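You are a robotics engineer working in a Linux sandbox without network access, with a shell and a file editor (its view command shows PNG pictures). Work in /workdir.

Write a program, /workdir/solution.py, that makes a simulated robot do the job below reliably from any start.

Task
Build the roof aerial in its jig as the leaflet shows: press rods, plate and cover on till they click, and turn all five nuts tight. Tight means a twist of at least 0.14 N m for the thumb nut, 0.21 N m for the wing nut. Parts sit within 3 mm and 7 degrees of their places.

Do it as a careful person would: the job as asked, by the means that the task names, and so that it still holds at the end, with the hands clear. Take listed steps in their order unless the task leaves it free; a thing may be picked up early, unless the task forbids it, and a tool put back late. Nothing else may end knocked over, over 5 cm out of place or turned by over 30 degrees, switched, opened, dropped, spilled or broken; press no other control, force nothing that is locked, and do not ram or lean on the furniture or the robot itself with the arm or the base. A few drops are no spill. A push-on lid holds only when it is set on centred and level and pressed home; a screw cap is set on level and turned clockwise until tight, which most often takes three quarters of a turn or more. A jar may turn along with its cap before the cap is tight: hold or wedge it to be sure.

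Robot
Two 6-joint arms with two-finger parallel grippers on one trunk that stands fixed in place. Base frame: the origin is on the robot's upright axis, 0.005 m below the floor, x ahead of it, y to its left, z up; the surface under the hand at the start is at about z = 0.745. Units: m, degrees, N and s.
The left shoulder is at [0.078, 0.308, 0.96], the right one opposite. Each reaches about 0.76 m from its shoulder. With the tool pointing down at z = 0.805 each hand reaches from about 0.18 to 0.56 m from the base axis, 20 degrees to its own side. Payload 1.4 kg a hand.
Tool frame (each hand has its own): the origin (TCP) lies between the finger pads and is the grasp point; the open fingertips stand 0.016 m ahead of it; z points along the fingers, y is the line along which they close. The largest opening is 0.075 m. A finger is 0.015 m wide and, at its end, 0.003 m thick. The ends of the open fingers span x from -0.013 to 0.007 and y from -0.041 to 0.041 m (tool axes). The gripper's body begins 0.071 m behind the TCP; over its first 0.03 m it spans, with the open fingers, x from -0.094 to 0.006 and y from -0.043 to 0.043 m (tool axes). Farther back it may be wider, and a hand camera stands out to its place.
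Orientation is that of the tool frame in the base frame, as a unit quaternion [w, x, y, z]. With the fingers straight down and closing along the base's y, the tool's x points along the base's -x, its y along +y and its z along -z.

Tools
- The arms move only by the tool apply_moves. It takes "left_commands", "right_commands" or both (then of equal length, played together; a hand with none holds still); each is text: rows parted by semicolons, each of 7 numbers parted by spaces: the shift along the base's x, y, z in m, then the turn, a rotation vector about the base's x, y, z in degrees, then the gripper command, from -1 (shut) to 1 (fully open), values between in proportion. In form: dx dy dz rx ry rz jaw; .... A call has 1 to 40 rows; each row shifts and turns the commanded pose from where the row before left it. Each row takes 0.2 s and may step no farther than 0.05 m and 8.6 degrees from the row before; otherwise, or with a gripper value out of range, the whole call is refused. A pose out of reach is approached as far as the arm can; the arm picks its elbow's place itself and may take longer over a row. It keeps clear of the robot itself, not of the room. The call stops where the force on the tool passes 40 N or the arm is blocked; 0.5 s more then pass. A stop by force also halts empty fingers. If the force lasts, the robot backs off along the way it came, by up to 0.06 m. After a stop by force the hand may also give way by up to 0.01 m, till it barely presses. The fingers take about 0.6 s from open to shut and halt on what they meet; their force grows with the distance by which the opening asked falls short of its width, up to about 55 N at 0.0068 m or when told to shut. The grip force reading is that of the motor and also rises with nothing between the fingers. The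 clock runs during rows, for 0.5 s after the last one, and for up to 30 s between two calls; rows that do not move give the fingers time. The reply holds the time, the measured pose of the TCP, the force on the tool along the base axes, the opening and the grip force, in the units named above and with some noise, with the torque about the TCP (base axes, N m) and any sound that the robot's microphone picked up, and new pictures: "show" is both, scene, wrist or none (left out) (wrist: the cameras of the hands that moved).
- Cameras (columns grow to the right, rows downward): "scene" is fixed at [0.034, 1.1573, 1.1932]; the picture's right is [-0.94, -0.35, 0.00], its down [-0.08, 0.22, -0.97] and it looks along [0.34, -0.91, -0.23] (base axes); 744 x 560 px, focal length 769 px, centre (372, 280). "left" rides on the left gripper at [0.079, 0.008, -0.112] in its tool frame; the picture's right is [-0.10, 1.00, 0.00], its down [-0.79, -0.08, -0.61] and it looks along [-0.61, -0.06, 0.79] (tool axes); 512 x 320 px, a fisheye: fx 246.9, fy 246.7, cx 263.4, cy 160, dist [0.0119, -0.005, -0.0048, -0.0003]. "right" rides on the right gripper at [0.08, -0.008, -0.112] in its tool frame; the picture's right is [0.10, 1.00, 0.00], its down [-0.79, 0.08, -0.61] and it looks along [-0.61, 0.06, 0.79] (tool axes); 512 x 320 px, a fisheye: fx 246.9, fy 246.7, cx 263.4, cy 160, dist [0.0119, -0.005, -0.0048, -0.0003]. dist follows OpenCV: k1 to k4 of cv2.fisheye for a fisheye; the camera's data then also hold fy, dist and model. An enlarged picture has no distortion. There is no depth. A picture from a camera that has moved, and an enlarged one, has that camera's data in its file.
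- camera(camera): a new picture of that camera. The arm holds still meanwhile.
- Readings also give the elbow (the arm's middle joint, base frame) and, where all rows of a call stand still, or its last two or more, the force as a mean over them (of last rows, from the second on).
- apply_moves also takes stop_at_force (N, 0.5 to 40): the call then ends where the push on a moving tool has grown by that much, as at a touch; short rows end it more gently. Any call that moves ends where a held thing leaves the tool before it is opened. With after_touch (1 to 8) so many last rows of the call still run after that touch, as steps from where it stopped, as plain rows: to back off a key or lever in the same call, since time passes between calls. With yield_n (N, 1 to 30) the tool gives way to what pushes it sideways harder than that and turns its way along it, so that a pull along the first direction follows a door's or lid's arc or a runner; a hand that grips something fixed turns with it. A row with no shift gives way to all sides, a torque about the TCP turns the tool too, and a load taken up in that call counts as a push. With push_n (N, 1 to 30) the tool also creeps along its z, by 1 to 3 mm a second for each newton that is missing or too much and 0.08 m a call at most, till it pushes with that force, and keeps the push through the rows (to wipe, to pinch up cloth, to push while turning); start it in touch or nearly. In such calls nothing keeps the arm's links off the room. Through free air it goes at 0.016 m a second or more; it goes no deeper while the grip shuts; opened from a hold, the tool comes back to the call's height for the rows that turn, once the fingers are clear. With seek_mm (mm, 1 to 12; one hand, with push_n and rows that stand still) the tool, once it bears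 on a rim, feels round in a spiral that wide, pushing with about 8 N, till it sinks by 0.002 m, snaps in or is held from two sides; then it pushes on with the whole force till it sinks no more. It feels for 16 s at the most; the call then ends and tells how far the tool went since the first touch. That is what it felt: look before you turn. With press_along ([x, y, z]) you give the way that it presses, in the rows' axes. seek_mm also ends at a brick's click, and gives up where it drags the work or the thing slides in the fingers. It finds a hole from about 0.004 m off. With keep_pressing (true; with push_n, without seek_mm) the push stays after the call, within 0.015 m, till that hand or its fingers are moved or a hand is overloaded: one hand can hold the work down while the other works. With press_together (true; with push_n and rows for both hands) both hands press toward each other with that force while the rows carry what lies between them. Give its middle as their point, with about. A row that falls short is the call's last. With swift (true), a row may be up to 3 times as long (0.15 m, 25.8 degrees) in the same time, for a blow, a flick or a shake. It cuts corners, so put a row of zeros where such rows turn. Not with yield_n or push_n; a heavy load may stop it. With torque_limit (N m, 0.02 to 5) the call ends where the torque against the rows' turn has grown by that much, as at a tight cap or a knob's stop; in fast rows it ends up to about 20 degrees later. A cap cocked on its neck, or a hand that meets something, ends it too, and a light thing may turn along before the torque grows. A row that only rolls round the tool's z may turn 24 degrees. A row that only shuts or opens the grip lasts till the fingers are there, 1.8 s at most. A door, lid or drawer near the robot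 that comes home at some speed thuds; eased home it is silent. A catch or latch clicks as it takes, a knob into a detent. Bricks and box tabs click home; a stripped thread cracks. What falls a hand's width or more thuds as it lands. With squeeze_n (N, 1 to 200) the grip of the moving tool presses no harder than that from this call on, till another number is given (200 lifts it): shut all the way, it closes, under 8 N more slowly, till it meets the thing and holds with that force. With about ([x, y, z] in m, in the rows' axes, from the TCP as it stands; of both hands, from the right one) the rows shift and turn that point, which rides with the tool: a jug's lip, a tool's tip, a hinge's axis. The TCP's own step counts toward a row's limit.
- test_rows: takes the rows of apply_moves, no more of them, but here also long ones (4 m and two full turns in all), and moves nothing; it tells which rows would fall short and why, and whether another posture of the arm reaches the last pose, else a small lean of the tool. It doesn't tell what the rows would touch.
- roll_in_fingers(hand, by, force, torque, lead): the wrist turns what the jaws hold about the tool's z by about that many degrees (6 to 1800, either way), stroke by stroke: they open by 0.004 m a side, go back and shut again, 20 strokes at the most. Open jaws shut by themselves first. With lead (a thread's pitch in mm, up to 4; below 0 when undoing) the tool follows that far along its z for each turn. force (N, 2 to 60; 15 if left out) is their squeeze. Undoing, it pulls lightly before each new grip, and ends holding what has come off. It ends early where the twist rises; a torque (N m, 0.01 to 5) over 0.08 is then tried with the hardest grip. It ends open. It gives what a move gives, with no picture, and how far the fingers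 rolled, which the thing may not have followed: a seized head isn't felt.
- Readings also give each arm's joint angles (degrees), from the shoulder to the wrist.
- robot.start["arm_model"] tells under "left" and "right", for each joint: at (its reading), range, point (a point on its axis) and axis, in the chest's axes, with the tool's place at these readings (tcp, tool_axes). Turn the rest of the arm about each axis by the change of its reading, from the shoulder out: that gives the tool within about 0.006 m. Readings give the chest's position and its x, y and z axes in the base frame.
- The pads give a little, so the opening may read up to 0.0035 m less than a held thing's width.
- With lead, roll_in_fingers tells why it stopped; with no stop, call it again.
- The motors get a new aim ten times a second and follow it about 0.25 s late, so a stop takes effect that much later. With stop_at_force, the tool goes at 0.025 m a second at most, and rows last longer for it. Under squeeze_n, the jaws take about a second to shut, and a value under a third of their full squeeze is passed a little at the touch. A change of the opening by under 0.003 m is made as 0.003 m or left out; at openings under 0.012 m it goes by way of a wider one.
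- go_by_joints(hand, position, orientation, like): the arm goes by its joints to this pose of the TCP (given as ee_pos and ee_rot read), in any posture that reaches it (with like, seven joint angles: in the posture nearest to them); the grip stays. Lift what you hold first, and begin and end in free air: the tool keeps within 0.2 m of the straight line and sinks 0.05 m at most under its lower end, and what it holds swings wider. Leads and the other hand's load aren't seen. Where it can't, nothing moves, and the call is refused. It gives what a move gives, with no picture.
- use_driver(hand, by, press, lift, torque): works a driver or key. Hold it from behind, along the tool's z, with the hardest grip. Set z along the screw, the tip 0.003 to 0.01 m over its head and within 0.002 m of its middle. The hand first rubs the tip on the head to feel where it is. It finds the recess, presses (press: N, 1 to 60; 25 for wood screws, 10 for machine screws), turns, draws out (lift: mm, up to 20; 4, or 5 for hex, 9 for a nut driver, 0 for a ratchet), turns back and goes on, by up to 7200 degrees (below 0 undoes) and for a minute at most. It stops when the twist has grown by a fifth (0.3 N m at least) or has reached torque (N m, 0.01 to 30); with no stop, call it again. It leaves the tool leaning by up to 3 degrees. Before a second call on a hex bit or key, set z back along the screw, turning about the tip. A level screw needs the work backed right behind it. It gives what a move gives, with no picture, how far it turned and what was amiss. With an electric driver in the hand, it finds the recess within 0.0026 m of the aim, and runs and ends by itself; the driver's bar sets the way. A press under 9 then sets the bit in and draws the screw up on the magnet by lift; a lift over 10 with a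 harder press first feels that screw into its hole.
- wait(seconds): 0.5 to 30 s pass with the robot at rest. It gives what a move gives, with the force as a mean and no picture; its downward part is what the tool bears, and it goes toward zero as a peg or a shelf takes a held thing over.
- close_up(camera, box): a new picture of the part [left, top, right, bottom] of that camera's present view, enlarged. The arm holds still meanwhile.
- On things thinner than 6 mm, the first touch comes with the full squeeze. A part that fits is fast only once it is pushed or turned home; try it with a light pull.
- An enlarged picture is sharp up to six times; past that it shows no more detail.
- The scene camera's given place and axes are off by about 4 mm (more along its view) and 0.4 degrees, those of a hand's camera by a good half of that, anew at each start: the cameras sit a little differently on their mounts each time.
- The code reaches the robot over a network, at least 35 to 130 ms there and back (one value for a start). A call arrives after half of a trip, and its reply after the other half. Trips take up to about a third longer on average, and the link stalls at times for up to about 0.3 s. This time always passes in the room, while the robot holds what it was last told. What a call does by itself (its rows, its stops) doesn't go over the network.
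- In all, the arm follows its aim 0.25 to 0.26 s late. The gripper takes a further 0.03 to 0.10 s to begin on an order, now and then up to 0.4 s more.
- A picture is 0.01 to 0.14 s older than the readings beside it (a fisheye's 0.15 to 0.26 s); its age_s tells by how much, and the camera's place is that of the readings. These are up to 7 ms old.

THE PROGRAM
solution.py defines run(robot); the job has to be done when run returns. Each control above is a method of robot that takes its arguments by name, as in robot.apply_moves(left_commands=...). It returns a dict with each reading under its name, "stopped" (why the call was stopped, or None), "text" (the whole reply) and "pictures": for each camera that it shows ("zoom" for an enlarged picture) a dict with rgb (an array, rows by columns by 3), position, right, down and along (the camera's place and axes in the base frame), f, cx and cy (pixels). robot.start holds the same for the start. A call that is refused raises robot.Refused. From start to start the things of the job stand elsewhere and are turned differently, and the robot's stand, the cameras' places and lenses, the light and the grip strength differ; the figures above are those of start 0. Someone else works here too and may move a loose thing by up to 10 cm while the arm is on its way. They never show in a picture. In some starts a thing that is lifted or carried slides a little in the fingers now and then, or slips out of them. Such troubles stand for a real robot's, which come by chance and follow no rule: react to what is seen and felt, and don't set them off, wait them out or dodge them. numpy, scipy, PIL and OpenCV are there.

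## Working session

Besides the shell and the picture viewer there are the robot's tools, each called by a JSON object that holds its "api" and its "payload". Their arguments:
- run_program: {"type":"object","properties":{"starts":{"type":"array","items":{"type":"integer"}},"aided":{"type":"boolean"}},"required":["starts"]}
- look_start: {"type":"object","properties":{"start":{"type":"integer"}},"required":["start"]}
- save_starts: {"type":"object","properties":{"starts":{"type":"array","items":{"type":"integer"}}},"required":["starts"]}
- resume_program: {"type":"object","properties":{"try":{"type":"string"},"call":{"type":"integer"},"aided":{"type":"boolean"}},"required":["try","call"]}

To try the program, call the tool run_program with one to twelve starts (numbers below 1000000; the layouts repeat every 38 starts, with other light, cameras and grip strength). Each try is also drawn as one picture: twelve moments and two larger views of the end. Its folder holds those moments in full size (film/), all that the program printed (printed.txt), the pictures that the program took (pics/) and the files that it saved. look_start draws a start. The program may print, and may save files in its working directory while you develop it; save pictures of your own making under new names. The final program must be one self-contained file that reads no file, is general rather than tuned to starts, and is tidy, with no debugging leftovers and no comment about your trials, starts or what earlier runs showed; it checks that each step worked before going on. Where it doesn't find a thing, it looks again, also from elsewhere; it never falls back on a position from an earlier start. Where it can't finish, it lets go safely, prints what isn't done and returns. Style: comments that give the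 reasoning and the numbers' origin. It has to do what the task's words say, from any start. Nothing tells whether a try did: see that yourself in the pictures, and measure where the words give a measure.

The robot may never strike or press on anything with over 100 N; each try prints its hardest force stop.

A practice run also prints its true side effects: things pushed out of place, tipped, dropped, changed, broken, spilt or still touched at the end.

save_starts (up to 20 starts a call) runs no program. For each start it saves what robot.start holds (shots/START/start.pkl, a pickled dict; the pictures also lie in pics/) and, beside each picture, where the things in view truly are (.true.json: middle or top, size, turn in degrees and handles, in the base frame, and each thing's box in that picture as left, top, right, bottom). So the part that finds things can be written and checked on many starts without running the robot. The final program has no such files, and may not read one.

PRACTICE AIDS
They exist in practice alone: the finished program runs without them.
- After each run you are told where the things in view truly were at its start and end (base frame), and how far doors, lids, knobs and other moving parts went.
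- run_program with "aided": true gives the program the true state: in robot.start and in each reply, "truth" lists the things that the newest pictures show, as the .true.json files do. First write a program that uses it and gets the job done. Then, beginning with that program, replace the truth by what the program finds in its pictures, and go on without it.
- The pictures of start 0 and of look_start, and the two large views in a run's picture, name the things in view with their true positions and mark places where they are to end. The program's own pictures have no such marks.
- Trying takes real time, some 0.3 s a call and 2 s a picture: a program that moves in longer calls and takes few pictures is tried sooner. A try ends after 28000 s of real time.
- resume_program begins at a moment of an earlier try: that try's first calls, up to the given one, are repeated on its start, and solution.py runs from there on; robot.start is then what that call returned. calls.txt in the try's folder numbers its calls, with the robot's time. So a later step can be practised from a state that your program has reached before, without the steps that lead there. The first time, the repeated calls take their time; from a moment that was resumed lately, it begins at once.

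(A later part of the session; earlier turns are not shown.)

```bash
cd /workdir/dev; cat src/50_arm.py src/55_kinds.py
```

```text
# ----------------------------------------------------------------------------
# The arms
# ----------------------------------------------------------------------------

# Each joint's place on the link before it and its axis, from robot.start["arm_model"].
LINKS = [((0, 0, 0), Z), ((20, 0, 0), Y), ((0, 0, 264), Y),
         ((-60, 0, 245), Y), ((0, 0, 74), -X), ((0, 0, 0), -Z)]
WRIST_TO_TCP = np.array([44, 0, 166.3])
# The joints' ranges less a little; the elbow is straight at 13.8 degrees.
LOWEST = np.array([-140, -85, 17, -87, -87, -117])
HIGHEST = np.array([140, 115, 160, 87, 87, 117])
# N m for each degree by which a joint is kept from its aim, from pressing on the mat.
STIFFNESS = np.array([80, 80, 80, 10, 10, 10]) * RAD
# The play by which a link trails its motor, and the links' masses (link, kg, place);
# both from fitting the camera's true poses to the readings.
BACKLASH = np.array([0.155, 0.02, 0.02, 0.02, 0.05, 0.05])
MASSES = [(1, 1.3, (0, 0, 130)), (2, 0.9, (-50, 0, 120)), (3, 0.45, (0, 0, 55)),
          (4, 0.36, (0, 0, 0)), (5, 0.7, (0, 0, 70))]
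# By how much friction keeps an unloaded joint from its aim, from the readings at rest.
DEAD_BAND = np.array([0.33, 0.42, 0.32, 0.43, 0.47, 0.52])
# A joint's miss that isn't worth a move, as each move comes with noise of its own.
NEAR_ENOUGH = np.array([0.04, 0.04, 0.04, 0.1, 0.12, 0.2])
# What that fit leaves unexplained at the tool.
SLACK = about(0.5, 0.1)

WIDEST = 75
EMPTY = 2  # a narrower gap holds nothing: the thinnest grip is 6 mm, and the pads give 3.5
FINGERTIP = 16


def finger_piece(*sections):
    return Solid([(x, y, z) for z, back, thick in sections for x in (back, 6.5) for y in (0, thick)])


# The finger on the tool's +y side when shut: a blade that grows to a wide root.
FINGER = Shape([finger_piece((16, -5, 2.4), (0, -18, 5), (-12, -29, 7)),
                finger_piece((-12, -29, 7), (-42, -61, 16.5), (-55, -75, 20.5), (-68, -75, 20.5)),
                finger_piece((-42, -61, 16.5), (-53, -94.5, 20), (-68, -94.5, 20))], spacing=8)
# The gripper's body, the wrist, the camera's stalk and the camera.
PALM = Shape([box((-94.5, 6.5), 43, (-88, -63)), tube((-44, 0, -88), (-44, 0, -195), 31),
              box((-20, 80), 13, (-129, -115)), box((71, 105), 22, (-139, -105))], spacing=8)


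def links(q):
    """The poses of the six links and of the tool, from the shoulder."""
    poses = [np.eye(4)]
    for (place, axis), a in zip(LINKS, q):
        poses.append(poses[-1] @ shift(*place) @ turn(axis * a))
    return poses[1:] + [poses[-1] @ shift(*WRIST_TO_TCP)]


def jacobian(q):
    """The tool's nudge, in its own axes, for one degree of each joint."""
    *poses, tool = links(q)
    return np.array([carry(inv(tool) @ T)[:, 3:] @ axis for T, (_, axis) in zip(poses, LINKS)]).T


def gravity(q):
    """The torque (N m) that the arm's weight puts on each joint."""
    poses = np.array(links(q)[:6])
    axes = np.einsum("nij,nj->ni", poses[:, :3, :3], [axis for _, axis in LINKS])
    torque = np.zeros(6)
    for k, kg, place in MASSES:
        lever = (at(poses[k], place) - poses[:, :3, 3]) / 1000
        torque[:k + 1] += 9.8 * kg * (lever[:, 0] * axes[:, 1] - lever[:, 1] * axes[:, 0])[:k + 1]
    return torque


def joint_angles(T):
    """The angles for one or many tool poses; out of reach, the elbow comes out straight."""
    R = T[..., :3, :3]
    wrist = T[..., :3, 3] - R @ WRIST_TO_TCP
    q0 = np.arctan2(wrist[..., 1], wrist[..., 0])
    c, s = np.cos(q0)[..., None], np.sin(q0)[..., None]
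    out, side = c * R[..., 0, :] + s * R[..., 1, :], c * R[..., 1, :] - s * R[..., 0, :]
    q4 = np.arcsin(side[..., 2].clip(-1, 1))
    q5 = np.arctan2(-side[..., 0], side[..., 1])
    pitch = (np.arctan2(out[..., 2], R[..., 2, 2]) + 1) % (2 * np.pi) - 1
    r = np.hypot(wrist[..., 0], wrist[..., 1]) - 20 - 74 * np.sin(pitch)
    z = wrist[..., 2] - 74 * np.cos(pitch)
    upper, fore = 264, np.hypot(245, 60)
    bend = np.arccos(((r * r + z * z - upper ** 2 - fore ** 2) / (2 * upper * fore)).clip(-1, 1))
    q1 = np.arctan2(r, z) - np.arctan2(fore * np.sin(bend), upper + fore * np.cos(bend))
    q2 = bend + np.arctan2(60, 245)
    return np.stack([q0, q1, q2, pitch - q1 - q2, q4, q5], -1) / RAD


HOME = np.array([0, 15, 90, 75, 0, 0])
STRETCHED = 70  # with the elbow straighter than this, the readings get worse
HOME_SLOPES = links(HOME)[-1][:3, :3] @ jacobian(HOME)[:3]


def offsets(q):
    """The tool's shift (mm) that comes with a degree's error in each joint's zero.

    Camera measurements show that the tool's place reads true in the home posture whatever
    the zeros are, and that this offset's outward part fades as the elbow straightens.
    """
    heading, tilt = q[..., 0] * RAD, (q[..., 1] + (q[..., 2] - 13.8) / 2) * RAD
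    out = np.stack([np.sin(tilt) * np.cos(heading), np.sin(tilt) * np.sin(heading), np.cos(tilt)], -1)
    faded = 0.019 * (STRETCHED - q[..., 2:3]).clip(0) * out
    return faded[..., None] * (out @ HOME_SLOPES)[..., None, :] - HOME_SLOPES


def rotation_of(columns):
    u, _, vt = np.linalg.svd(np.array(columns).T)
    T = np.eye(4)
    T[:3, :3] = u @ vt
    return T


def eased(count):
    """Fractions of a way, closer together at both ends so that the soft arm doesn't swing."""
    steps = np.minimum(np.minimum(np.arange(count) + 1, count - np.arange(count) - 0.3), 2)
    return np.cumsum(steps) / steps.sum()


class Arm:
    """One arm: where its tool truly is, and moves to true poses in the world."""

    def __init__(self, robot, side, belief, jig, heard):
        self.robot, self.side, self.jig, self.heard = robot, side, jig, heard
        self.sign = s = 1 if side == "left" else -1
        self.shoulder = shift(60, 300 * s, 960)
        # The camera's given pose on the tool, to more digits than the data sheet has.
        place = (80.44, 8.36, -111.5) if s > 0 else (78.65, -8.27, -112.97)
        self.given_mount = shift(*place) @ rotation_of(
            [(-0.0975 * s, 0.9952, 0), (-0.7871, -0.0771 * s, -0.612), (-0.6091, -0.0597 * s, 0.7909)])
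        # The readings are off by how the arm is bolted on, by each joint's zero and
        # by how far its gears give under load (degrees for each N m).
        self.root = Unknown(belief, self.shoulder, about(3.5, 0.6))
        self.zero = Unknown(belief, np.zeros(6), [0.5, 0.5, 0.5, 3, 3, 3])
        self.give = Unknown(belief, np.array([0, 0.06, 0.06, 0.6, 1.4, 0]), [0, 0.03, 0.03, 0.3, 0.4, 0])
        self.mount = Unknown(belief, self.given_mount, about(2, 0.3))
        self.slack = Unknown(belief, np.eye(4), SLACK)
        self.aside = np.array([35 * s, 0, 88, 80, 0, 0])  # a posture out of the other arm's way
        self.mat = TEAL
        self.held = None
        self.opening = WIDEST
        self.play = np.zeros(6)  # how far each link trails its motor
        self.trim = np.zeros(6)  # what has been learnt of each joint's droop
        self.motors = None
        self.read(robot.start)
        self.goal = self.q
        self.aim = self.shoulder @ links(self.q)[-1]
        self.adrift = False

    def read(self, reply):
        w, x, y, z = reply[self.side + "_ee_rot"]
        T = shift(*np.multiply(reply[self.side + "_ee_pos"], 1000))
        T[:3, :3] = Rotation.from_quat([x, y, z, w]).as_matrix()
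        self.motors = joint_angles(inv(self.shoulder) @ T)
        self.gap = reply[self.side + "_finger_gap"] * 1000
        self.reply = reply

    @property
    def q(self):
        return self.motors - self.play

    def sag(self, q):
        return self.zero.value + self.give.value * gravity(q)

    def stand(self):
        return inv(self.jig.value) @ self.root.value

    def reach(self, q):
        """The tool's true pose from the shoulder at these readings."""
        return shift(*offsets(q) @ self.zero.value) @ links(q + self.sag(q))[-1]

    def tool(self):
        q, T = self.q, self.reach(self.q)
        J = jacobian(q + self.sag(q)) @ (self.zero.J + gravity(q)[:, None] * self.give.J)
        J[:3] += T[:3, :3].T @ offsets(q) @ self.zero.J
        return self.jig.estimate().inverse() @ self.root.estimate() @ Estimate(T, J) @ self.slack.estimate()

    def camera(self):
        return self.tool() @ self.mount.estimate()

    def pose(self, q=None):
        return self.stand() @ self.reach(self.q if q is None else q) @ self.slack.value

    def rough_angles(self, T, sag=None, rounds=2):
        """The readings for one or many tool poses, to a degree or so."""
        T, sag = inv(self.stand()) @ T, self.zero.value if sag is None else sag
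        place, q = T[..., :3, 3].copy(), HOME
        for _ in range(rounds):
            T[..., :3, 3] = place - offsets(q) @ self.zero.value
            q = joint_angles(T) - sag
        return q

    def angles(self, T):
        return self.rough_angles(T @ inv(self.slack.value), self.sag(self.rough_angles(T)), 5)

    def send(self, aims, **options):
        """Plays one row for each set of joint angles; tells whether all of them ran."""
        rows = []
        for q in aims:
            T = self.aim if q is None else self.shoulder @ links(q.clip(LOWEST, HIGHEST))[-1]
            size = max(norm((T - self.aim)[:3, 3]) / 49, norm(rotvec(T @ inv(self.aim))) / 8.5)
            for left in range(int(size / (3 if options.get("swift") else 1)) + 1, 0, -1):
                # The robot takes a row to 0.1 mm and 0.01 degrees; the aim follows what it takes.
                step = ((T - self.aim)[:3, 3] / left).round(1)
                spin = (rotvec(T @ inv(self.aim)) / left).round(2)
                self.aim = shift(*step) @ turn_about(self.aim[:3, 3], spin) @ self.aim
                rows.append(" ".join(f"{v:.4f}" for v in [*step / 1000, *spin, 2 * self.opening / WIDEST - 1]))
        for first in range(0, len(rows), 40):
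            commands = {self.side + "_commands": ";".join(rows[first:first + 40])}
            if not self.take(self.robot.apply_moves(**commands, **options)):
                return False
        return True

    def listen(self, reply):
        self.heard += re.findall(r"\w+", " ".join(re.findall(r"heard:(.*)", reply["text"])))
        return reply

    def take(self, reply):
        before = links(self.q)[-1]
        self.read(reply)
        moved = as_six(inv(before) @ links(self.q)[-1])
        self.slack.fade(0.98 * np.exp(-norm(moved[:3]) / 150 - norm(moved[3:]) / 40),
                        SLACK * (1 + max(STRETCHED - self.q[2], 0) / 18))
        self.listen(reply)
        short = bool(reply["stopped"]) or "out of reach" in reply["text"]
        if short:
            # The commanded pose is now known only roughly.
            self.goal, self.aim, self.adrift = self.q, self.shoulder @ links(self.q)[-1], True
        if self.held and self.gap < EMPTY:
            raise Mishap("it has slipped from the fingers")
        return not short

    def follow(self, goals, load=None, touching=False, **options):
        """Goes through joint angles, aiming ahead by what friction holds back.

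        load is a force and torque (N, N m, tool axes) for each goal, to bear on whatever is touched.
        """
        aims, q, play = [], self.q, self.play
        turning_point, heading = q, np.zeros(6)
        for k, goal in enumerate(goals):
            # A joint that is near enough gets an aim in the middle of its dead band, and so rests.
            way = np.sign(goal - q) * (abs(goal - q) > NEAR_ENOUGH)
            turning_point = np.where(way * heading < 0, q, turning_point)
            q, play, heading = np.where(way, [goal, BACKLASH * way, way], [q, play, heading])
            band = DEAD_BAND + 0.065 * abs(gravity(goal))
            aims.append(q + play + band * way + self.trim)
            if load is not None:
                aims[-1] += (load[k] / about(1000 * RAD, 1)) @ jacobian(goal) * (1 / STIFFNESS + self.give.value)
        self.goal = goals[-1]
        first = self.q  #dev
        done = self.send(aims, **options)
        # A link stays where it last turned round till its motor has taken up the play.
        self.play = (self.motors - turning_point).clip(-BACKLASH, BACKLASH)
        DEV.log.append(dict(side=self.side, n=len(goals), first=first, goal=self.goal, q=self.q, trim=self.trim.copy(), touch=touching or load is not None, swift=options.get('swift'), call=DEV.calls))  #dev
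        if done and not touching and load is None and not options:
            self.trim = (self.trim + 0.06 * (q + play - self.motors).clip(-0.6, 0.6)).clip(-0.5, 0.5)
        return done

    def glide(self, *poses, pace=12, **options):
        """Goes in straight lines through poses, by about pace mm a row."""
        goals, start = [], self.pose()
        for T in poses:
            way = as_six(inv(start) @ T)
            count = max(norm(way[:3]) / pace, norm(way[3:]) / 7)
            goals += [self.angles(start @ nudge(way * t)) for t in eased(int(count * 1.3) + 1)]
            start = T
        # The last row is doubled, so that the arm is at rest for the next picture.
        return self.follow(goals + goals[-1:], **options)

    def bear_down(self, poses, forces, point, **options):
        """Goes through poses, a row each, pressing down with so many newtons at a point of the tool."""
        pushes = [-force * T[2, :3] for T, force in zip(poses, forces)]
        load = [np.r_[push, np.cross(point / 1000, push)] for push in pushes]
        return self.follow([self.angles(T) for T in poses], load, **options)

    def swing(self, *stops, speed=1):
        """Goes quickly through free air, by way of joint angles."""
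        goals, start = [], self.q
        for stop in stops:
            way = jacobian((start + stop) / 2) @ (stop - start)
            count = max(norm(way[:3]) / 42, norm(way[3:]) / 18, abs(stop - start)[:5].max() / 8)
            goals += [start + (stop - start) * t for t in eased(int(count / speed + 2.2))]
            start = stop
        return self.follow(goals, swift=True)

    def settle(self, T, sideways, upright, points=(Z * FINGERTIP,), tries=6, **options):
        """Closes in on a pose till these points of the tool miss it by no more than so many mm."""
        for _ in range(tries):
            miss = at(self.pose(), points) - at(T, points)
            if norm(miss[:, :2], axis=1).max() < sideways and abs(miss[:, 2].mean()) < upright:
                break
            self.glide(T, **options)
        DEV.say("   settle", _, (at(self.pose(), points) - at(T, points)).ravel())  #dev

    def regain(self):
        """Sets the commanded pose outright after a call that was cut short; in free air only."""
        if self.adrift:
            x, y, z, w = Rotation.from_matrix(self.aim[:3, :3]).as_quat()
            try:
                self.adrift = not self.take(self.robot.go_by_joints(
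                    hand=self.side, position=list(self.aim[:3, 3] / 1000), orientation=[w, x, y, z],
                    like=self.reply[self.side + "_joint angles"]))
            except self.robot.Refused:
                pass

    def jaws(self, opening):
        self.opening = float(np.clip(opening, 0, WIDEST))
        self.send([None])

    def grips(self, grip):
        """Whether the shut fingers are as far apart as they should be for a grip."""
        return max(EMPTY, grip.width - 6) < self.gap < grip.width + 3

    def snap(self, frame=None):
        """A picture from the hand camera, enlarged to a frame if one is given."""
        if frame is None:
            reply = self.robot.camera(camera=self.side)
        else:
            reply = self.robot.close_up(camera=self.side, box=[int(v) for v in frame])
        data = self.listen(reply)["pictures"][self.side if frame is None else "zoom"]
        # The camera's data hold the tool's reading to one more digit than a move's reply.
        given = shift(*np.multiply(data["position"], 1000)) @ rotation_of(
            [data["right"], data["down"], data["along"]])
        self.motors = joint_angles(inv(self.shoulder) @ given @ inv(self.given_mount))
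        return Picture(data)

    def hides(self, points, margin=2.5):
        """Which points, in the camera's axes, lie behind the gripper."""
        points, eye = at(self.mount.value, points), self.mount.value[:3, 3]
        hidden = PALM.hides(points, eye, margin, 1)
        for s in SIDES:
            mirror, apart = np.array([1, s, 1]), Y * self.gap / 2
            hidden |= FINGER.hides(points * mirror - apart, eye * mirror - apart, margin)
        return hidden


# ----------------------------------------------------------------------------
# The kinds of part: how each can lie, and how it can be gripped
# ----------------------------------------------------------------------------

# The parts' colours, as their chroma less the mat's.
RED, YELLOW, BLUE, GREY = (-1.25, -0.05), (-0.5, -0.7), (-0.12, 0.45), None


def has_colour(tint, colour):
    return (unit(tint) @ unit(np.array(colour)) > 0.9) & (norm(tint, axis=-1) > 0.55 * norm(colour))


Grip = namedtuple("Grip", "T width cost fits")


def pinches(centre, across, depths, width, rolls=(0,), pitches=range(-180, 180, 10), cost=0.0, fits=35,
            sideways=(0,)):
    """Grips that close along across, the fingertips some depth beyond centre.

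    They are pitched about the closing line, rolled out of it and shifted sideways. Those
    within fits degrees of upright may also put the part in its place.
    """
    centre, across = np.array(centre, float), unit(np.array(across, float))
    side = unit(np.cross(Z, across)) if abs(across[2]) < 0.999 else Y
    for s, depth, roll, pitch, x in itertools.product(SIDES, depths, rolls, pitches, sideways):
        T = shift(*centre) @ rotation_of([s * side, s * across, np.cross(side, across)])
        T = T @ turn(Y * pitch) @ turn(X * roll) @ shift(x, 0, depth - FINGERTIP)
        awkward = cost + abs(roll) / 30 + 0.3 * depths.index(depth)
        yield Grip(T, width, awkward, angle(T[:3, 2], -Z) < fits)


def by_corner(grip):
    """The grip shifted so that a leaning blade bears near its lowest corner."""
    return grip._replace(T=grip.T @ shift(np.clip(15 * grip.T[2, 0], -5, 3.5)))


class Kind:
    """rests are the turns from upright in which it can lie; order is its symmetry about z.

    It may also be found in the turns of perches, but isn't put down in them.
    Set down with one of the leans, either way, it still comes to stand.
    """

    def __init__(self, name, shape, colour, order, grips, rests=(), perches=(), leans=(), propped=False,
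                 twists=()):
        self.name, self.shape, self.colour, self.order, self.propped = name, shape, colour, order, propped
        self.is_rod, self.is_round = name.endswith("rod"), name.endswith(("nut", "washer"))
        self.rests = [self.grounded(turn(r)) for r in [0 * Z, *rests]]
        # Those that look different, each with its symmetry about the vertical.
        distinct = {rest[2, 2].round(2): rest for rest in self.rests + [self.grounded(turn(r)) for r in perches]}
        self.postures = [(rest, order if abs(rest[2, 2]) > 0.99 else 1) for rest in distinct.values()]
        self.leanings = [self.grounded(turn(lean * s)) for lean in leans for s in SIDES]
        if propped and shape.boxes[:, 1, 2].max() < 20:
            # On their blocks these can be gripped below their undersides; they then fall the last bit.
            self.leanings.append(shift(0, 0, 6))
        self.grips = [g for g in map(self.closed, itertools.chain(*grips)) if g]
        self.twists = list(itertools.chain(*twists))

    def grounded(self, T):
        return shift(0, 0, -at(T, self.shape.corners)[:, 2].min()) @ T

    def closed(self, grip):
        """The grip centred on what lies between the blades, unless more than was meant does."""
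        points = at(inv(grip.T), self.shape.cloud)
        between = points[FINGER.distance(points * [1, 0, 1] + Y) < 0, 1]
        between = between[abs(between) < grip.width / 2 + 16]
        if len(between) and abs(np.ptp(between) - grip.width) < 3.5 and PALM.distance(points).min() > 5:
            return grip._replace(T=grip.T @ shift(0, (between.min() + between.max()) / 2, 0),
                                 width=np.ptp(between))

    def holding(self, T):
        """The grip that the fingers get by closing at T, if friction keeps the part in it."""
        points = at(inv(T), np.r_[self.shape.cloud, self.shape.corners])
        outside = FINGER.solids[0].planes
        outside = outside[abs(outside[:, 1]) < 0.01]
        outside = (points @ outside[:, :3].T + outside[:, 3]).max(1)
        # It has to come to the same if the blades are off by a millimetre or two.
        sure, maybe = points[outside < -2], points[outside < 1]
        if len(sure) < 2 or not 6 < np.ptp(sure[:, 1]) < WIDEST - 12 or np.ptp(maybe[:, 1]) > np.ptp(sure[:, 1]) + 1.2:
            return None
        low, high = sure[:, 1].min(), sure[:, 1].max()
        one, other = sure[sure[:, 1] < low + 0.5, ::2], sure[sure[:, 1] > high - 0.5, ::2]
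        skew = norm(one[:, None] - other, axis=2).min() / (high - low)
        T = T @ shift(0, (low + high) / 2, 0)
        # The pads' friction is about 0.4; half of it is counted on.
        if skew < 0.2 and PALM.distance(at(inv(T), self.shape.cloud)).min() > 5:
            return Grip(T, high - low, 1.5 + 10 * skew + norm(at(T, Z * 10) - self.shape.middle) / 30, False)

    def nearest(self, T, other):
        """Of the poses that look the same as T, the one turned most like another."""
        yaw = bearing((inv(T) @ other)[:3, 0])
        return T @ turn(Z * (yaw - wrap(yaw, 360 / self.order)))


def level(degrees):
    return np.array([np.cos(degrees * RAD), np.sin(degrees * RAD), 0])


def rod_kind(name, half, colour):
    grips = [pinches((0, 0, 20), X, (5.5, 4), 16),
             pinches((0, 0, 6), Y, (3.5, 1.5), 27.6, cost=0.2, fits=0)]
    for y, a in itertools.product((-26, 26, 17 - half, half - 17), range(0, 360, 10)):
        grips.append(pinches((0, y, 19.5), level(a)[[0, 2, 1]], (4.5,), 8, cost=abs(y) / 100, fits=0,
                             pitches=np.arange(-45, 46, 15) + 180 * (a >= 180)))
    return Kind(name, rod_shape(half), colour, 2, grips, [Y * 90, Y * -90, Y * 180], leans=[Y * 12])


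def make_kinds():
    rolls = (0, -8, 8, -16, 16, -24, 24)
    pitches = (-40, -30, -20, -15, -10, -5, 0, 5, 15, 30)
    kinds = [
        rod_kind("short rod", 60, RED), rod_kind("medium rod", 68, YELLOW), rod_kind("long rod", 76, BLUE),
        Kind("plate", plate_shape(), GREY, 2, [pinches((0, 0, 17), X, (4, 2), 50)]),
        Kind("dipole", dipole_shape(), GREY, 1,
             [pinches((x, y * s, 6.5), X, (6,), width) for s in SIDES for x, y, width in ((23, 24, 7), (0, 56, 53.5))],
             propped=True),
        Kind("balun", balun_shape(), GREY, 2,
             [pinches((0, 0, 9), X, (4.5,), 16), pinches((0, 0, 9), Y, (4.5, 2), 11.4)], propped=True),
        Kind("thumb nut", thumb_nut_shape(), YELLOW, 360,
             [pinches((0, 0, 11.5), level(a), (3,), 22.4) for a in range(0, 180, 30)],
             twists=[map(by_corner, pinches((0, 0, 12), X, (0,), 22.4, pitches=pitches))]),
        Kind("cover", cover_shape(), GREY, 2, [pinches((0, 0, 20), X, (8,), 50, rolls[:5])]),
        Kind("reflector", reflector_shape(), GREY, 1,
             [pinches((-22.3, 0, 95), X, (10,), 12), pinches((4, 0, 13.4), Y, (4,), 27.8)], propped=True),
        Kind("washer", washer_shape(), GREY, 360,
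             [pinches((0, 0, 2), level(a), (3, 1.2), 23.2) for a in range(0, 180, 30)], propped=True),
        Kind("wing nut", wing_nut_shape(), GREY, 2,
             [pinches((0, 0, 14), X, (4, 2), 32.6), pinches((0, 0, 6), Y, (3.5,), 13.4),
              pinches((0, 0, 11), X, (3,), 32.6, cost=0.8, fits=0, sideways=(-3.5, 2.5)),
              *(pinches((0, 6.7 * s, 4.6), Z, (4,), 9.3, pitches=np.arange(-20, 21, 10) + a, cost=0.2)
                for s in SIDES for a in (-90, 90))],
             [X * 88, X * -88], [X * 118], [X * 25, X * 35],
             twists=[pinches((0, 0, 14), X, (3,), 32.6, pitches=pitches),
                     pinches((0, 0, 7), Y, (3,), 13.4, pitches=pitches, cost=0.3)]),
        Kind("saddle", saddle_shape(), GREY, 2,
             [pinches((x, 0, 8), Y, (5, 2), 24, rolls) for x in (-16, 16)]),
        Kind("strap", strap_shape(), YELLOW, 2,
             [pinches((x, 0, z), Y, (7, 5), 24, rolls) for x, z in ((0, 12), (-18, 2), (18, 2))],
             propped=True),
    ]
    return {kind.name: kind for kind in kinds}
```

```bash
cd /workdir/dev; cat src/65_bench.py src/70_plan.py
```

```text
# ----------------------------------------------------------------------------
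# The bench: what is where, measuring it, and moving about without touching it
# ----------------------------------------------------------------------------

# The leaflet on its stand behind the jig, the window sill above it, and the wall.
BACKDROP = Shape([Solid([(x, y, z) for x, z in ((192, 0), (316, 265), (400, 0)) for y in (-198, 228)]),
                  box((330, 400), 600, (235, 290)), box((400, 450), 600, (0, 600))], spacing=50)
# The robot's platform and shoulders, in its base frame.
TRUNK = Shape([box((-200, 160), 440, (780, 860))]
              + [tube((60, 300 * s, 860), (60, 300 * s, 1020), 62) for s in SIDES], spacing=50)

# How a loose thing may differ from its last known pose, and a held one from its last hold.
STRAY = [3, 3, 0.2, 0.3, 0.3, 4]
SLIP = [2, 0.7, 2, 2, 5, 2]
# True fits find two thirds or more of their edges; a wrong shape finds little over half.
CONVINCING = 0.62


class Thing:
    def __init__(self, kind, belief):
        self.kind, self.shape = kind, kind.shape
        self.place = Unknown(belief, np.eye(4), about(0, 0))  # in its holder's axes, or the world's
        self.holder = None
        self.known = self.handy = self.threaded = self.fitted = False
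        self.presses = 0  # since it was last set on

    def pose(self):
        return self.holder.pose() @ self.place.value if self.holder else self.place.value

    def middle(self):
        return at(self.pose(), self.shape.middle)

    def level_spread(self, spread):
        """A covariance for its pose, from deviations along and about the world's axes."""
        return covariance(spread, inv(self.pose()) @ shift(*self.middle()))


class Bench:
    def __init__(self, robot):
        self.robot = robot
        self.belief = Belief(12 + len(STEPS))
        # The jig in the base frame: somewhere on the table ahead, within the arms' reach.
        self.stand = Unknown(self.belief, shift(430, 0, 750), [90, 110, 12, 0.1, 0.1, 12])
        self.heard = []
        self.arms = [Arm(robot, side, self.belief, self.stand, self.heard) for side in ("left", "right")]
        self.fisheye = Lens(robot.start["pictures"]["left"])
        self.kinds = make_kinds()
        self.jig = Thing(Kind("jig", jig_shape(), None, 1, []), self.belief)
        self.jig.known = self.jig.fitted = True
        self.parts = [Thing(self.kinds[step.kind], self.belief) for step in STEPS]
        self.rests = np.empty((0, 3))  # the blocks on which thin parts lay
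        self.lost = None  # a part that has just gone missing
        self.unseen = 0  # pictures in a row in which the aerial wasn't found

    def standing(self, but=None):
        return [t for t in [self.jig, *self.parts] if t.known and not t.holder and t is not but]

    def cloud(self, but=None):
        return np.concatenate([at(t.pose(), t.shape.cloud) for t in self.standing(but)])

    # --- measuring

    def seen_by(self, arm, thing):
        """The thing's pose in the axes of the arm's camera."""
        camera = arm.mount.estimate() if thing.holder else arm.camera()
        return camera.inverse() @ thing.place.estimate()

    def sight_test(self, arm, but=None, margin=0.3):
        """A function that tells which points, in the camera's axes, nothing hides."""
        camera = arm.pose() @ arm.mount.value
        others = [t for t in self.standing() + [arm.held] if t and t is not but]
        others = [(t.shape, inv(t.pose()) @ camera) for t in others]

        def in_sight(points):
            clear = ~arm.hides(points, 2.2 + margin / 2)
            rays = unit(points)
            for shape, T in others:
                near = norm(np.cross(rays, at(inv(T), shape.middle)), axis=1) < shape.radius + 2 * margin
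                near = np.flatnonzero(near & clear)
                if len(near):
                    clear[near] = ~shape.hides(at(T, points[near] - rays[near]), T[:3, 3], margin)
            return clear

        return in_sight

    def close_up(self, arm, points, margin=8):
        """A picture that takes in these points of the world and a margin (mm) round them."""
        points = at(inv(arm.pose() @ arm.mount.value), points)
        uv = self.fisheye.pixels(points)
        size = np.ptp(uv, axis=0).max() + 2 * margin * self.fisheye.f[0] / norm(points, axis=1).mean()
        # A frame of 86 pixels is enlarged six times, past which it shows no more.
        half = np.clip(size, 86, 230) // 2
        middle = np.clip((uv.min(0) + uv.max(0)) // 2, half, self.fisheye.size - half)
        return arm.snap([*(middle - half), *(middle + half)])

    def measure(self, arm, picture, thing, least=0.4):
        """Fits a thing to a picture and takes the result in; tells whether it was there."""
        def predict():
            return self.seen_by(arm, thing)

        if thing.holder:
            doubt = covariance(SLIP, inv(thing.place.value) @ shift(0, 0, 10))
        else:
            doubt = thing.level_spread(about(0.7, 0.1 if thing is self.jig else 0.7) if thing.fitted else STRAY)
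        guess, in_sight = predict(), self.sight_test(arm, thing)
        spread = self.belief.spread(guess) + doubt
        fit = Fit(picture, thing.shape, guess.T, spread, in_sight).best()
        if thing.fitted and fit.score < CONVINCING and fit.length > 80:
            # The arm may be farther from its readings than was thought.
            wider = Fit(picture, thing.shape, guess.T, spread + covariance(about(4, 0)), in_sight).best()
            fit = wider if wider.score > max(CONVINCING, fit.score + 0.08) else fit
        if fit.score >= least:
            T, noise = fit.reading()
            if thing is self.jig:
                # So slim a thing doesn't show how it is rolled about its length.
                noise = noise + covariance([0, 0, 0, 0, 5, 0], shift(0, 0, BOOM_TOP))
            surprise = self.belief.surprise(guess, T, noise)  #dev
            for share in (0.01, 0.1, 1):
                if self.belief.surprise(guess, T, noise) > 4.5:
                    if thing.fitted:
                        arm.slack.loosen(covariance(about(5, 1)) * share)
                    if thing is not self.jig:
                        thing.place.loosen(doubt * share)
            self.belief.update(predict, T, noise)
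        DEV.fit(self, arm, thing, fit, guess, locals().get("surprise"))  #dev
        return fit.score >= least

    def look(self, arm, thing, margin=8):
        picture = self.close_up(arm, at(thing.pose(), thing.shape.corners), margin)
        return self.measure(arm, picture, thing)

    # --- keeping clear

    def reach_cost(self, arm, T):
        """For tool poses: near 0 in the middle of the joints' ranges, infinite at their ends."""
        q = arm.rough_angles(T)
        # The elbow keeps well bent: near straight, a millimetre moves it by degrees.
        room = np.minimum(q - LOWEST, HIGHEST - q) - [5, 5, 17, 2.5, 2.5, 2.5]
        strain = (STRETCHED - q[..., 2]).clip(0) / 45
        return np.where(room.min(-1) > 0, 0.4 * np.exp(-abs(room) / 8).sum(-1) + strain ** 2, np.inf)

    def clearance(self, T, gap, cloud, floor=0.0):
        """How far the hand at pose T keeps from the points and the floor.

        Its pose is known to a degree or two, so less counts the farther from the fingertips.
        """
        tip = Z * FINGERTIP
        hand = hand_points(gap)
        room = (at(T, hand)[:, 2] - floor - 0.03 * (FINGERTIP - hand[:, 2])).min()
        points = at(inv(T), cloud)
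        points = points[(abs(points - [0, 0, -90]) < [130, 80, 130]).all(1)]
        for shape, p in ((FINGER, np.c_[points[:, 0], abs(points[:, 1]) - gap / 2, points[:, 2]]),
                         (PALM, points[points[:, 2] < -35])):
            if len(p):
                room = min(room, (shape.distance(p) - 0.03 * abs(p - tip)[:, 2]).min())
        return room

    def elbow_room(self, arm, T, q):
        """How far the arm keeps from the backdrop and its hand from the robot itself."""
        hand = at(T, hand_points(arm.gap))
        poses = [arm.stand() @ link for link in links(q)]
        motor = at(poses[3], [[-45, 0, 74]])
        upper = at(inv(poses[1]), hand)
        upper[:, 2] -= upper[:, 2].clip(0, 264)
        return min(BACKDROP.distance(hand).min() - 4, BACKDROP.distance(motor).min() - 55, motor[0, 2] - 50,
                   TRUNK.distance(at(self.stand.value, hand)).min() - 16, norm(upper, axis=1).min() - 55)

    def travel(self, arm, T):
        """Takes the tool to a pose over everything that stands between."""
        for other in self.arms:
            if other is not arm:
                self.park(other)
        self.swing(arm, arm.angles(T).clip(LOWEST, HIGHEST))

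    def park(self, arm):
        if abs(arm.goal - arm.aside).max() > 5:
            self.swing(arm, arm.aside)
        # Whatever stops the other arm also resets this one's commanded pose.
        arm.adrift = True

    def swing(self, arm, end):
        opening = arm.opening
        for _ in range(3):
            arm.regain()
            way, margin = Pathfinder(self, arm, end).way()
            DEV.say("swing", arm.side, len(way), margin)  #dev
            # Where it is tight, the hand goes slowly, and its fingers open only on arrival.
            tight = margin < WIDE_BERTH and not arm.held and abs(opening - arm.gap) > 3
            if tight:
                arm.jaws(min(opening, arm.gap))
            if arm.swing(*way, speed=np.sqrt(margin / WIDE_BERTH)):
                if tight:
                    arm.jaws(opening)
                return
        raise GiveUp("the arm is stopped on its way")


@functools.lru_cache(64)
def hand_points(gap):
    finger = FINGER.corners + Y * gap / 2
    return np.concatenate([finger, finger * [1, -1, 1], PALM.corners])

# ----------------------------------------------------------------------------
# Choosing arms and grips. A part that lies on its side or too far off is first
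# set down on the mat, once or twice, till one grip suits both it and its seat.
# ----------------------------------------------------------------------------

STANDOFF = 38  # mm short of a grip, from where the camera sees the part past the fingers
Move = namedtuple("Move", "arm grip target final")


class Planner:
    """Plans for one part. The parts of the coming steps count as standing in their seats."""

    def __init__(self, bench, thing, seats=(), coming=()):
        self.bench, self.thing, self.seats, self.coming = bench, thing, list(seats), coming
        self.cloud = np.vstack([bench.cloud(but=thing)] + [at(s.seat, bench.kinds[s.kind].shape.cloud) for s in coming])
        self.grips = list(thing.kind.grips)

    def opening(self, arm, P, grip):
        """How wide to open round the part at pose P, and a cost for how tight it is there."""
        bench, T = self.bench, P @ grip.T
        corners = at(P, self.thing.shape.corners)
        # Past the mat's edge a part lies lower, and so may the fingers.
        floor = min(0, at(P, self.thing.shape.middle)[2] - 8) if corners[:, 2].min() < -2 else 0
        cloud = self.cloud[norm(self.cloud - T[:3, 3], axis=1) < 230]
        back = T @ shift(0, 0, -STANDOFF)
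        if all(bench.elbow_room(arm, W, arm.rough_angles(W)) > 0 for W in (T, back)):
            shut = bench.clearance(T, grip.width, cloud, floor)
            if shut > 0 and bench.clearance(back, grip.width + 14, cloud, floor) > 3:
                for side, cost in ((7, 0), (4.5, 0.15), (3, 0.5)):
                    room = min(shut, bench.clearance(T, grip.width + 2 * side, cloud, floor))
                    if room > (0 if side == 3 else min(shut - 0.3, 1.5)):
                        return grip.width + 2 * side, cost + 0.5 * np.exp(-room / 1.5)
        return grip.width + 6, np.inf

    def costs(self, poses, allowed=True):
        """By pose of the part, arm and grip: how awkward it is for the arm alone."""
        grips = np.array([g.T for g in self.grips])
        own = np.array([g.cost for g in self.grips])
        table = np.full((len(poses), 2, len(grips)), np.inf, np.float32)
        hands = np.array([at(g.T, hand_points(round(g.width) + 5)) for g in self.grips])
        above = {}
        for row, P in zip(table, poses):
            key = tuple(P[2].round(3))
            if key not in above:
                floor = min(0, at(P, self.thing.shape.corners)[:, 2].min())
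                above[key] = np.flatnonzero(((hands @ P[2, :3]).min(1) + P[2, 3] > floor) & allowed)
            T = P @ grips[above[key]]
            lean = np.arccos(-T[:, 2, 2].clip(-1, 1)) / RAD
            for cells, arm in zip(row, self.bench.arms):
                cells[above[key]] = (0.5 + own[above[key]] / 2 + (lean / 55) ** 2 + lean / 200
                                     + np.maximum(self.bench.reach_cost(arm, T),
                                                  self.bench.reach_cost(arm, shift(0, 0, STANDOFF) @ T)))
        return table.reshape(len(poses), -1)

    def odd_grips(self, draws=300000):
        """Grips drawn at random that reach the part as it lies, for when none of the usual ones does."""
        P, shape = self.thing.pose(), self.thing.shape
        random = np.random.default_rng(0)
        T = np.tile(np.eye(4), (draws, 1, 1))
        T[:, :3, :3] = Rotation.random(draws, random).as_matrix()
        on_blade = random.uniform([-5, 0, 7], [4, 0, 13.5], (draws, 3))
        T[:, :3, 3] = random.choice(shape.cloud, draws) - np.einsum("nij,nj->ni", T[:, :3, :3], on_blade)
        T = T[((P @ T)[:, 2, :3] @ PALM.corners.T).min(1) + (P @ T)[:, 2, 3] > 5]
        for arm in self.bench.arms:
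            near = T[np.isfinite(self.bench.reach_cost(arm, P @ T))][:6000]
            grips = sorted(filter(None, map(self.thing.kind.holding, near)), key=lambda grip: grip.cost)
            yield from itertools.islice((g for g in grips if np.isfinite(self.opening(arm, P, g)[1])), 60)

    def spots(self):
        """Poses in which the part may be let go on the mat, and for each the one it then takes."""
        bench, kind = self.bench, self.thing.kind
        pitch, corner = 5, -MAT - 150
        cells = np.mgrid[corner[0]:-corner[0]:pitch, corner[1]:-corner[1]:pitch].transpose(1, 2, 0)
        free = KDTree(np.r_[self.cloud, bench.rests][:, :2]).query(cells)[0]
        free = np.minimum(free, (MAT - abs(cells)).min(2) + 20)
        grid = cells[::2, ::2][(abs(cells[::2, ::2]) < MAT - 20).all(2)]
        # A hand is freest 370 mm from its shoulder, and away from the trunk.
        strain = [(abs(norm(grid - arm.stand()[:2, 3], axis=1) - 370) - 40).clip(0) for arm in bench.arms]
        strain = np.array(strain + [np.maximum(*strain)]) + (300 - at(bench.stand.value, grid @ np.eye(2, 3))[:, 0]).clip(0)
        poses, becomes = [], []
        for yaw, (k, rest) in itertools.product(range(0, 360, 30), enumerate(kind.rests)):
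            ground = turn(Z * yaw) @ shift(*-at(rest, kind.shape.middle) * [1, 1, 0])
            outline = thinned(at(ground @ rest, kind.shape.cloud)[:, :2], 10)
            room = free[tuple(((grid[:, None] + outline - corner) / pitch).round().astype(int).T)].min(0)
            chosen = set()
            for merit in np.where(room > 12, room.clip(None, 50) - 0.2 * strain, -np.inf):
                for _ in range(4):
                    chosen |= {merit.argmax()} if np.isfinite(merit.max()) else set()
                    merit[norm(grid - grid[merit.argmax()], axis=1) < 70] = -np.inf
            for spot, lying in itertools.product(grid[list(chosen)], [rest] + kind.leanings * (k == 0)):
                becomes.append(len(poses) if lying is rest else becomes[-1])
                poses.append(shift(*spot) @ ground @ lying)
        return poses, becomes

    def route(self, spots=(), becomes=(), early=False):
        """The cost and the first move of the cheapest way to a seat.

        If early, that move is made before the coming steps, and so ends on the mat.
        Nearness to other things is slow to check, so that is done only along the way
        that looks cheapest, till one stands up to it.
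        """
        thing, count = self.thing, len(self.grips)
        poses = [thing.pose(), *self.seats, *spots]
        first = 1 + len(self.seats)
        table = np.vstack([self.costs(poses[:1]), self.costs(self.seats, np.array([g.fits for g in self.grips]))]
                          + ([self.costs(spots)] if spots else []))
        becomes = np.r_[np.arange(first), np.array(becomes, int) + first]
        for row in np.flatnonzero(becomes != np.arange(len(poses))):
            table[row] += 0.25 + (angle(poses[row][:3, 2], Z) / 40) ** 4
        checked = np.zeros(table.shape, bool)
        useful = np.flatnonzero(np.isfinite(table[1:]).any(0))
        if not len(useful):
            return np.inf, None
        table, checked = table[:, useful], checked[:, useful]

        now = Planner(self.bench, thing) if early else self

        def hold(column):
            side, index = divmod(useful[column], count)
            return self.bench.arms[side], self.grips[index]

        for _ in range(2000):
            # togo[k]: the cost from each pose to a seat in at most k moves.
            togo, held = [np.where((np.arange(len(poses)) < first) & (np.arange(len(poses)) > 0), 0, np.inf)], []
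            for k in range(4 if spots else 1):
                if early and k == 3:
                    togo[-1][:first] = np.inf
                open_rows = np.isfinite(togo[-1][becomes])
                held.append((table[open_rows] + togo[-1][becomes][open_rows, None].astype(np.float32)).min(0))
                togo.append(np.minimum(togo[-1], (table + held[-1]).min(1)))
                cost, togo[-1][0] = togo[-1][0], np.inf
            if not np.isfinite(cost):
                break
            row, cells = 0, []
            for after, carrying in zip(togo[-2::-1], held[::-1]):
                columns = np.argsort(table[row] + carrying)[:4]
                cells += [(row, c) for c in columns[::-1]]
                row = (table[:, columns[0]] + after[becomes]).argmin()
                cells.append((row, columns[0]))
                if row < first:
                    break
                row = becomes[row]
            if all(checked[cell] for cell in cells):
                row, column = cells[min(4, len(useful))]
                return cost, Move(*hold(column), poses[row], row < first)
            for row, column in cells:
                if not checked[row, column] and np.isfinite(table[row, column]):
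                    arm, grip = hold(column)
                    table[row, column] += (self if row else now).opening(arm, poses[row], grip)[1]
                checked[row, column] = True
        return np.inf, None

    def nearest_spot(self):
        """The handiest pose on the mat for the part as it is held."""
        arm = self.thing.holder
        grip = Grip(inv(self.thing.place.value), arm.gap + 1, 0, False)
        self.grips = [grip]
        spots, _ = self.spots()
        # If the fingers reach below it, it has to fall the last bit.
        for height in (0, 4, 8, 16):
            poses = shift(0, 0, height) @ spots
            costs = self.costs(poses)[:, self.bench.arms.index(arm)]
            for k in np.argsort(costs)[:np.isfinite(costs).sum()]:
                if np.isfinite(self.opening(arm, poses[k], grip)[1]):
                    return poses[k]
        raise GiveUp("no room to put down the " + self.thing.kind.name)

    def next_move(self, early=False):
        cost, move = (np.inf, None) if early else self.route()
        # Two moves cost about 3 at the least.
        if cost > 3.5:
            spots = self.spots()
            cost, move = self.route(*spots, early)
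            if not move and not self.thing.holder and (early or not self.coming):
                self.grips += Planner(self.bench, self.thing).odd_grips()
                cost, move = self.route(*spots, early)
        DEV.plan(self, cost, move)  #dev
        return cost, move
```

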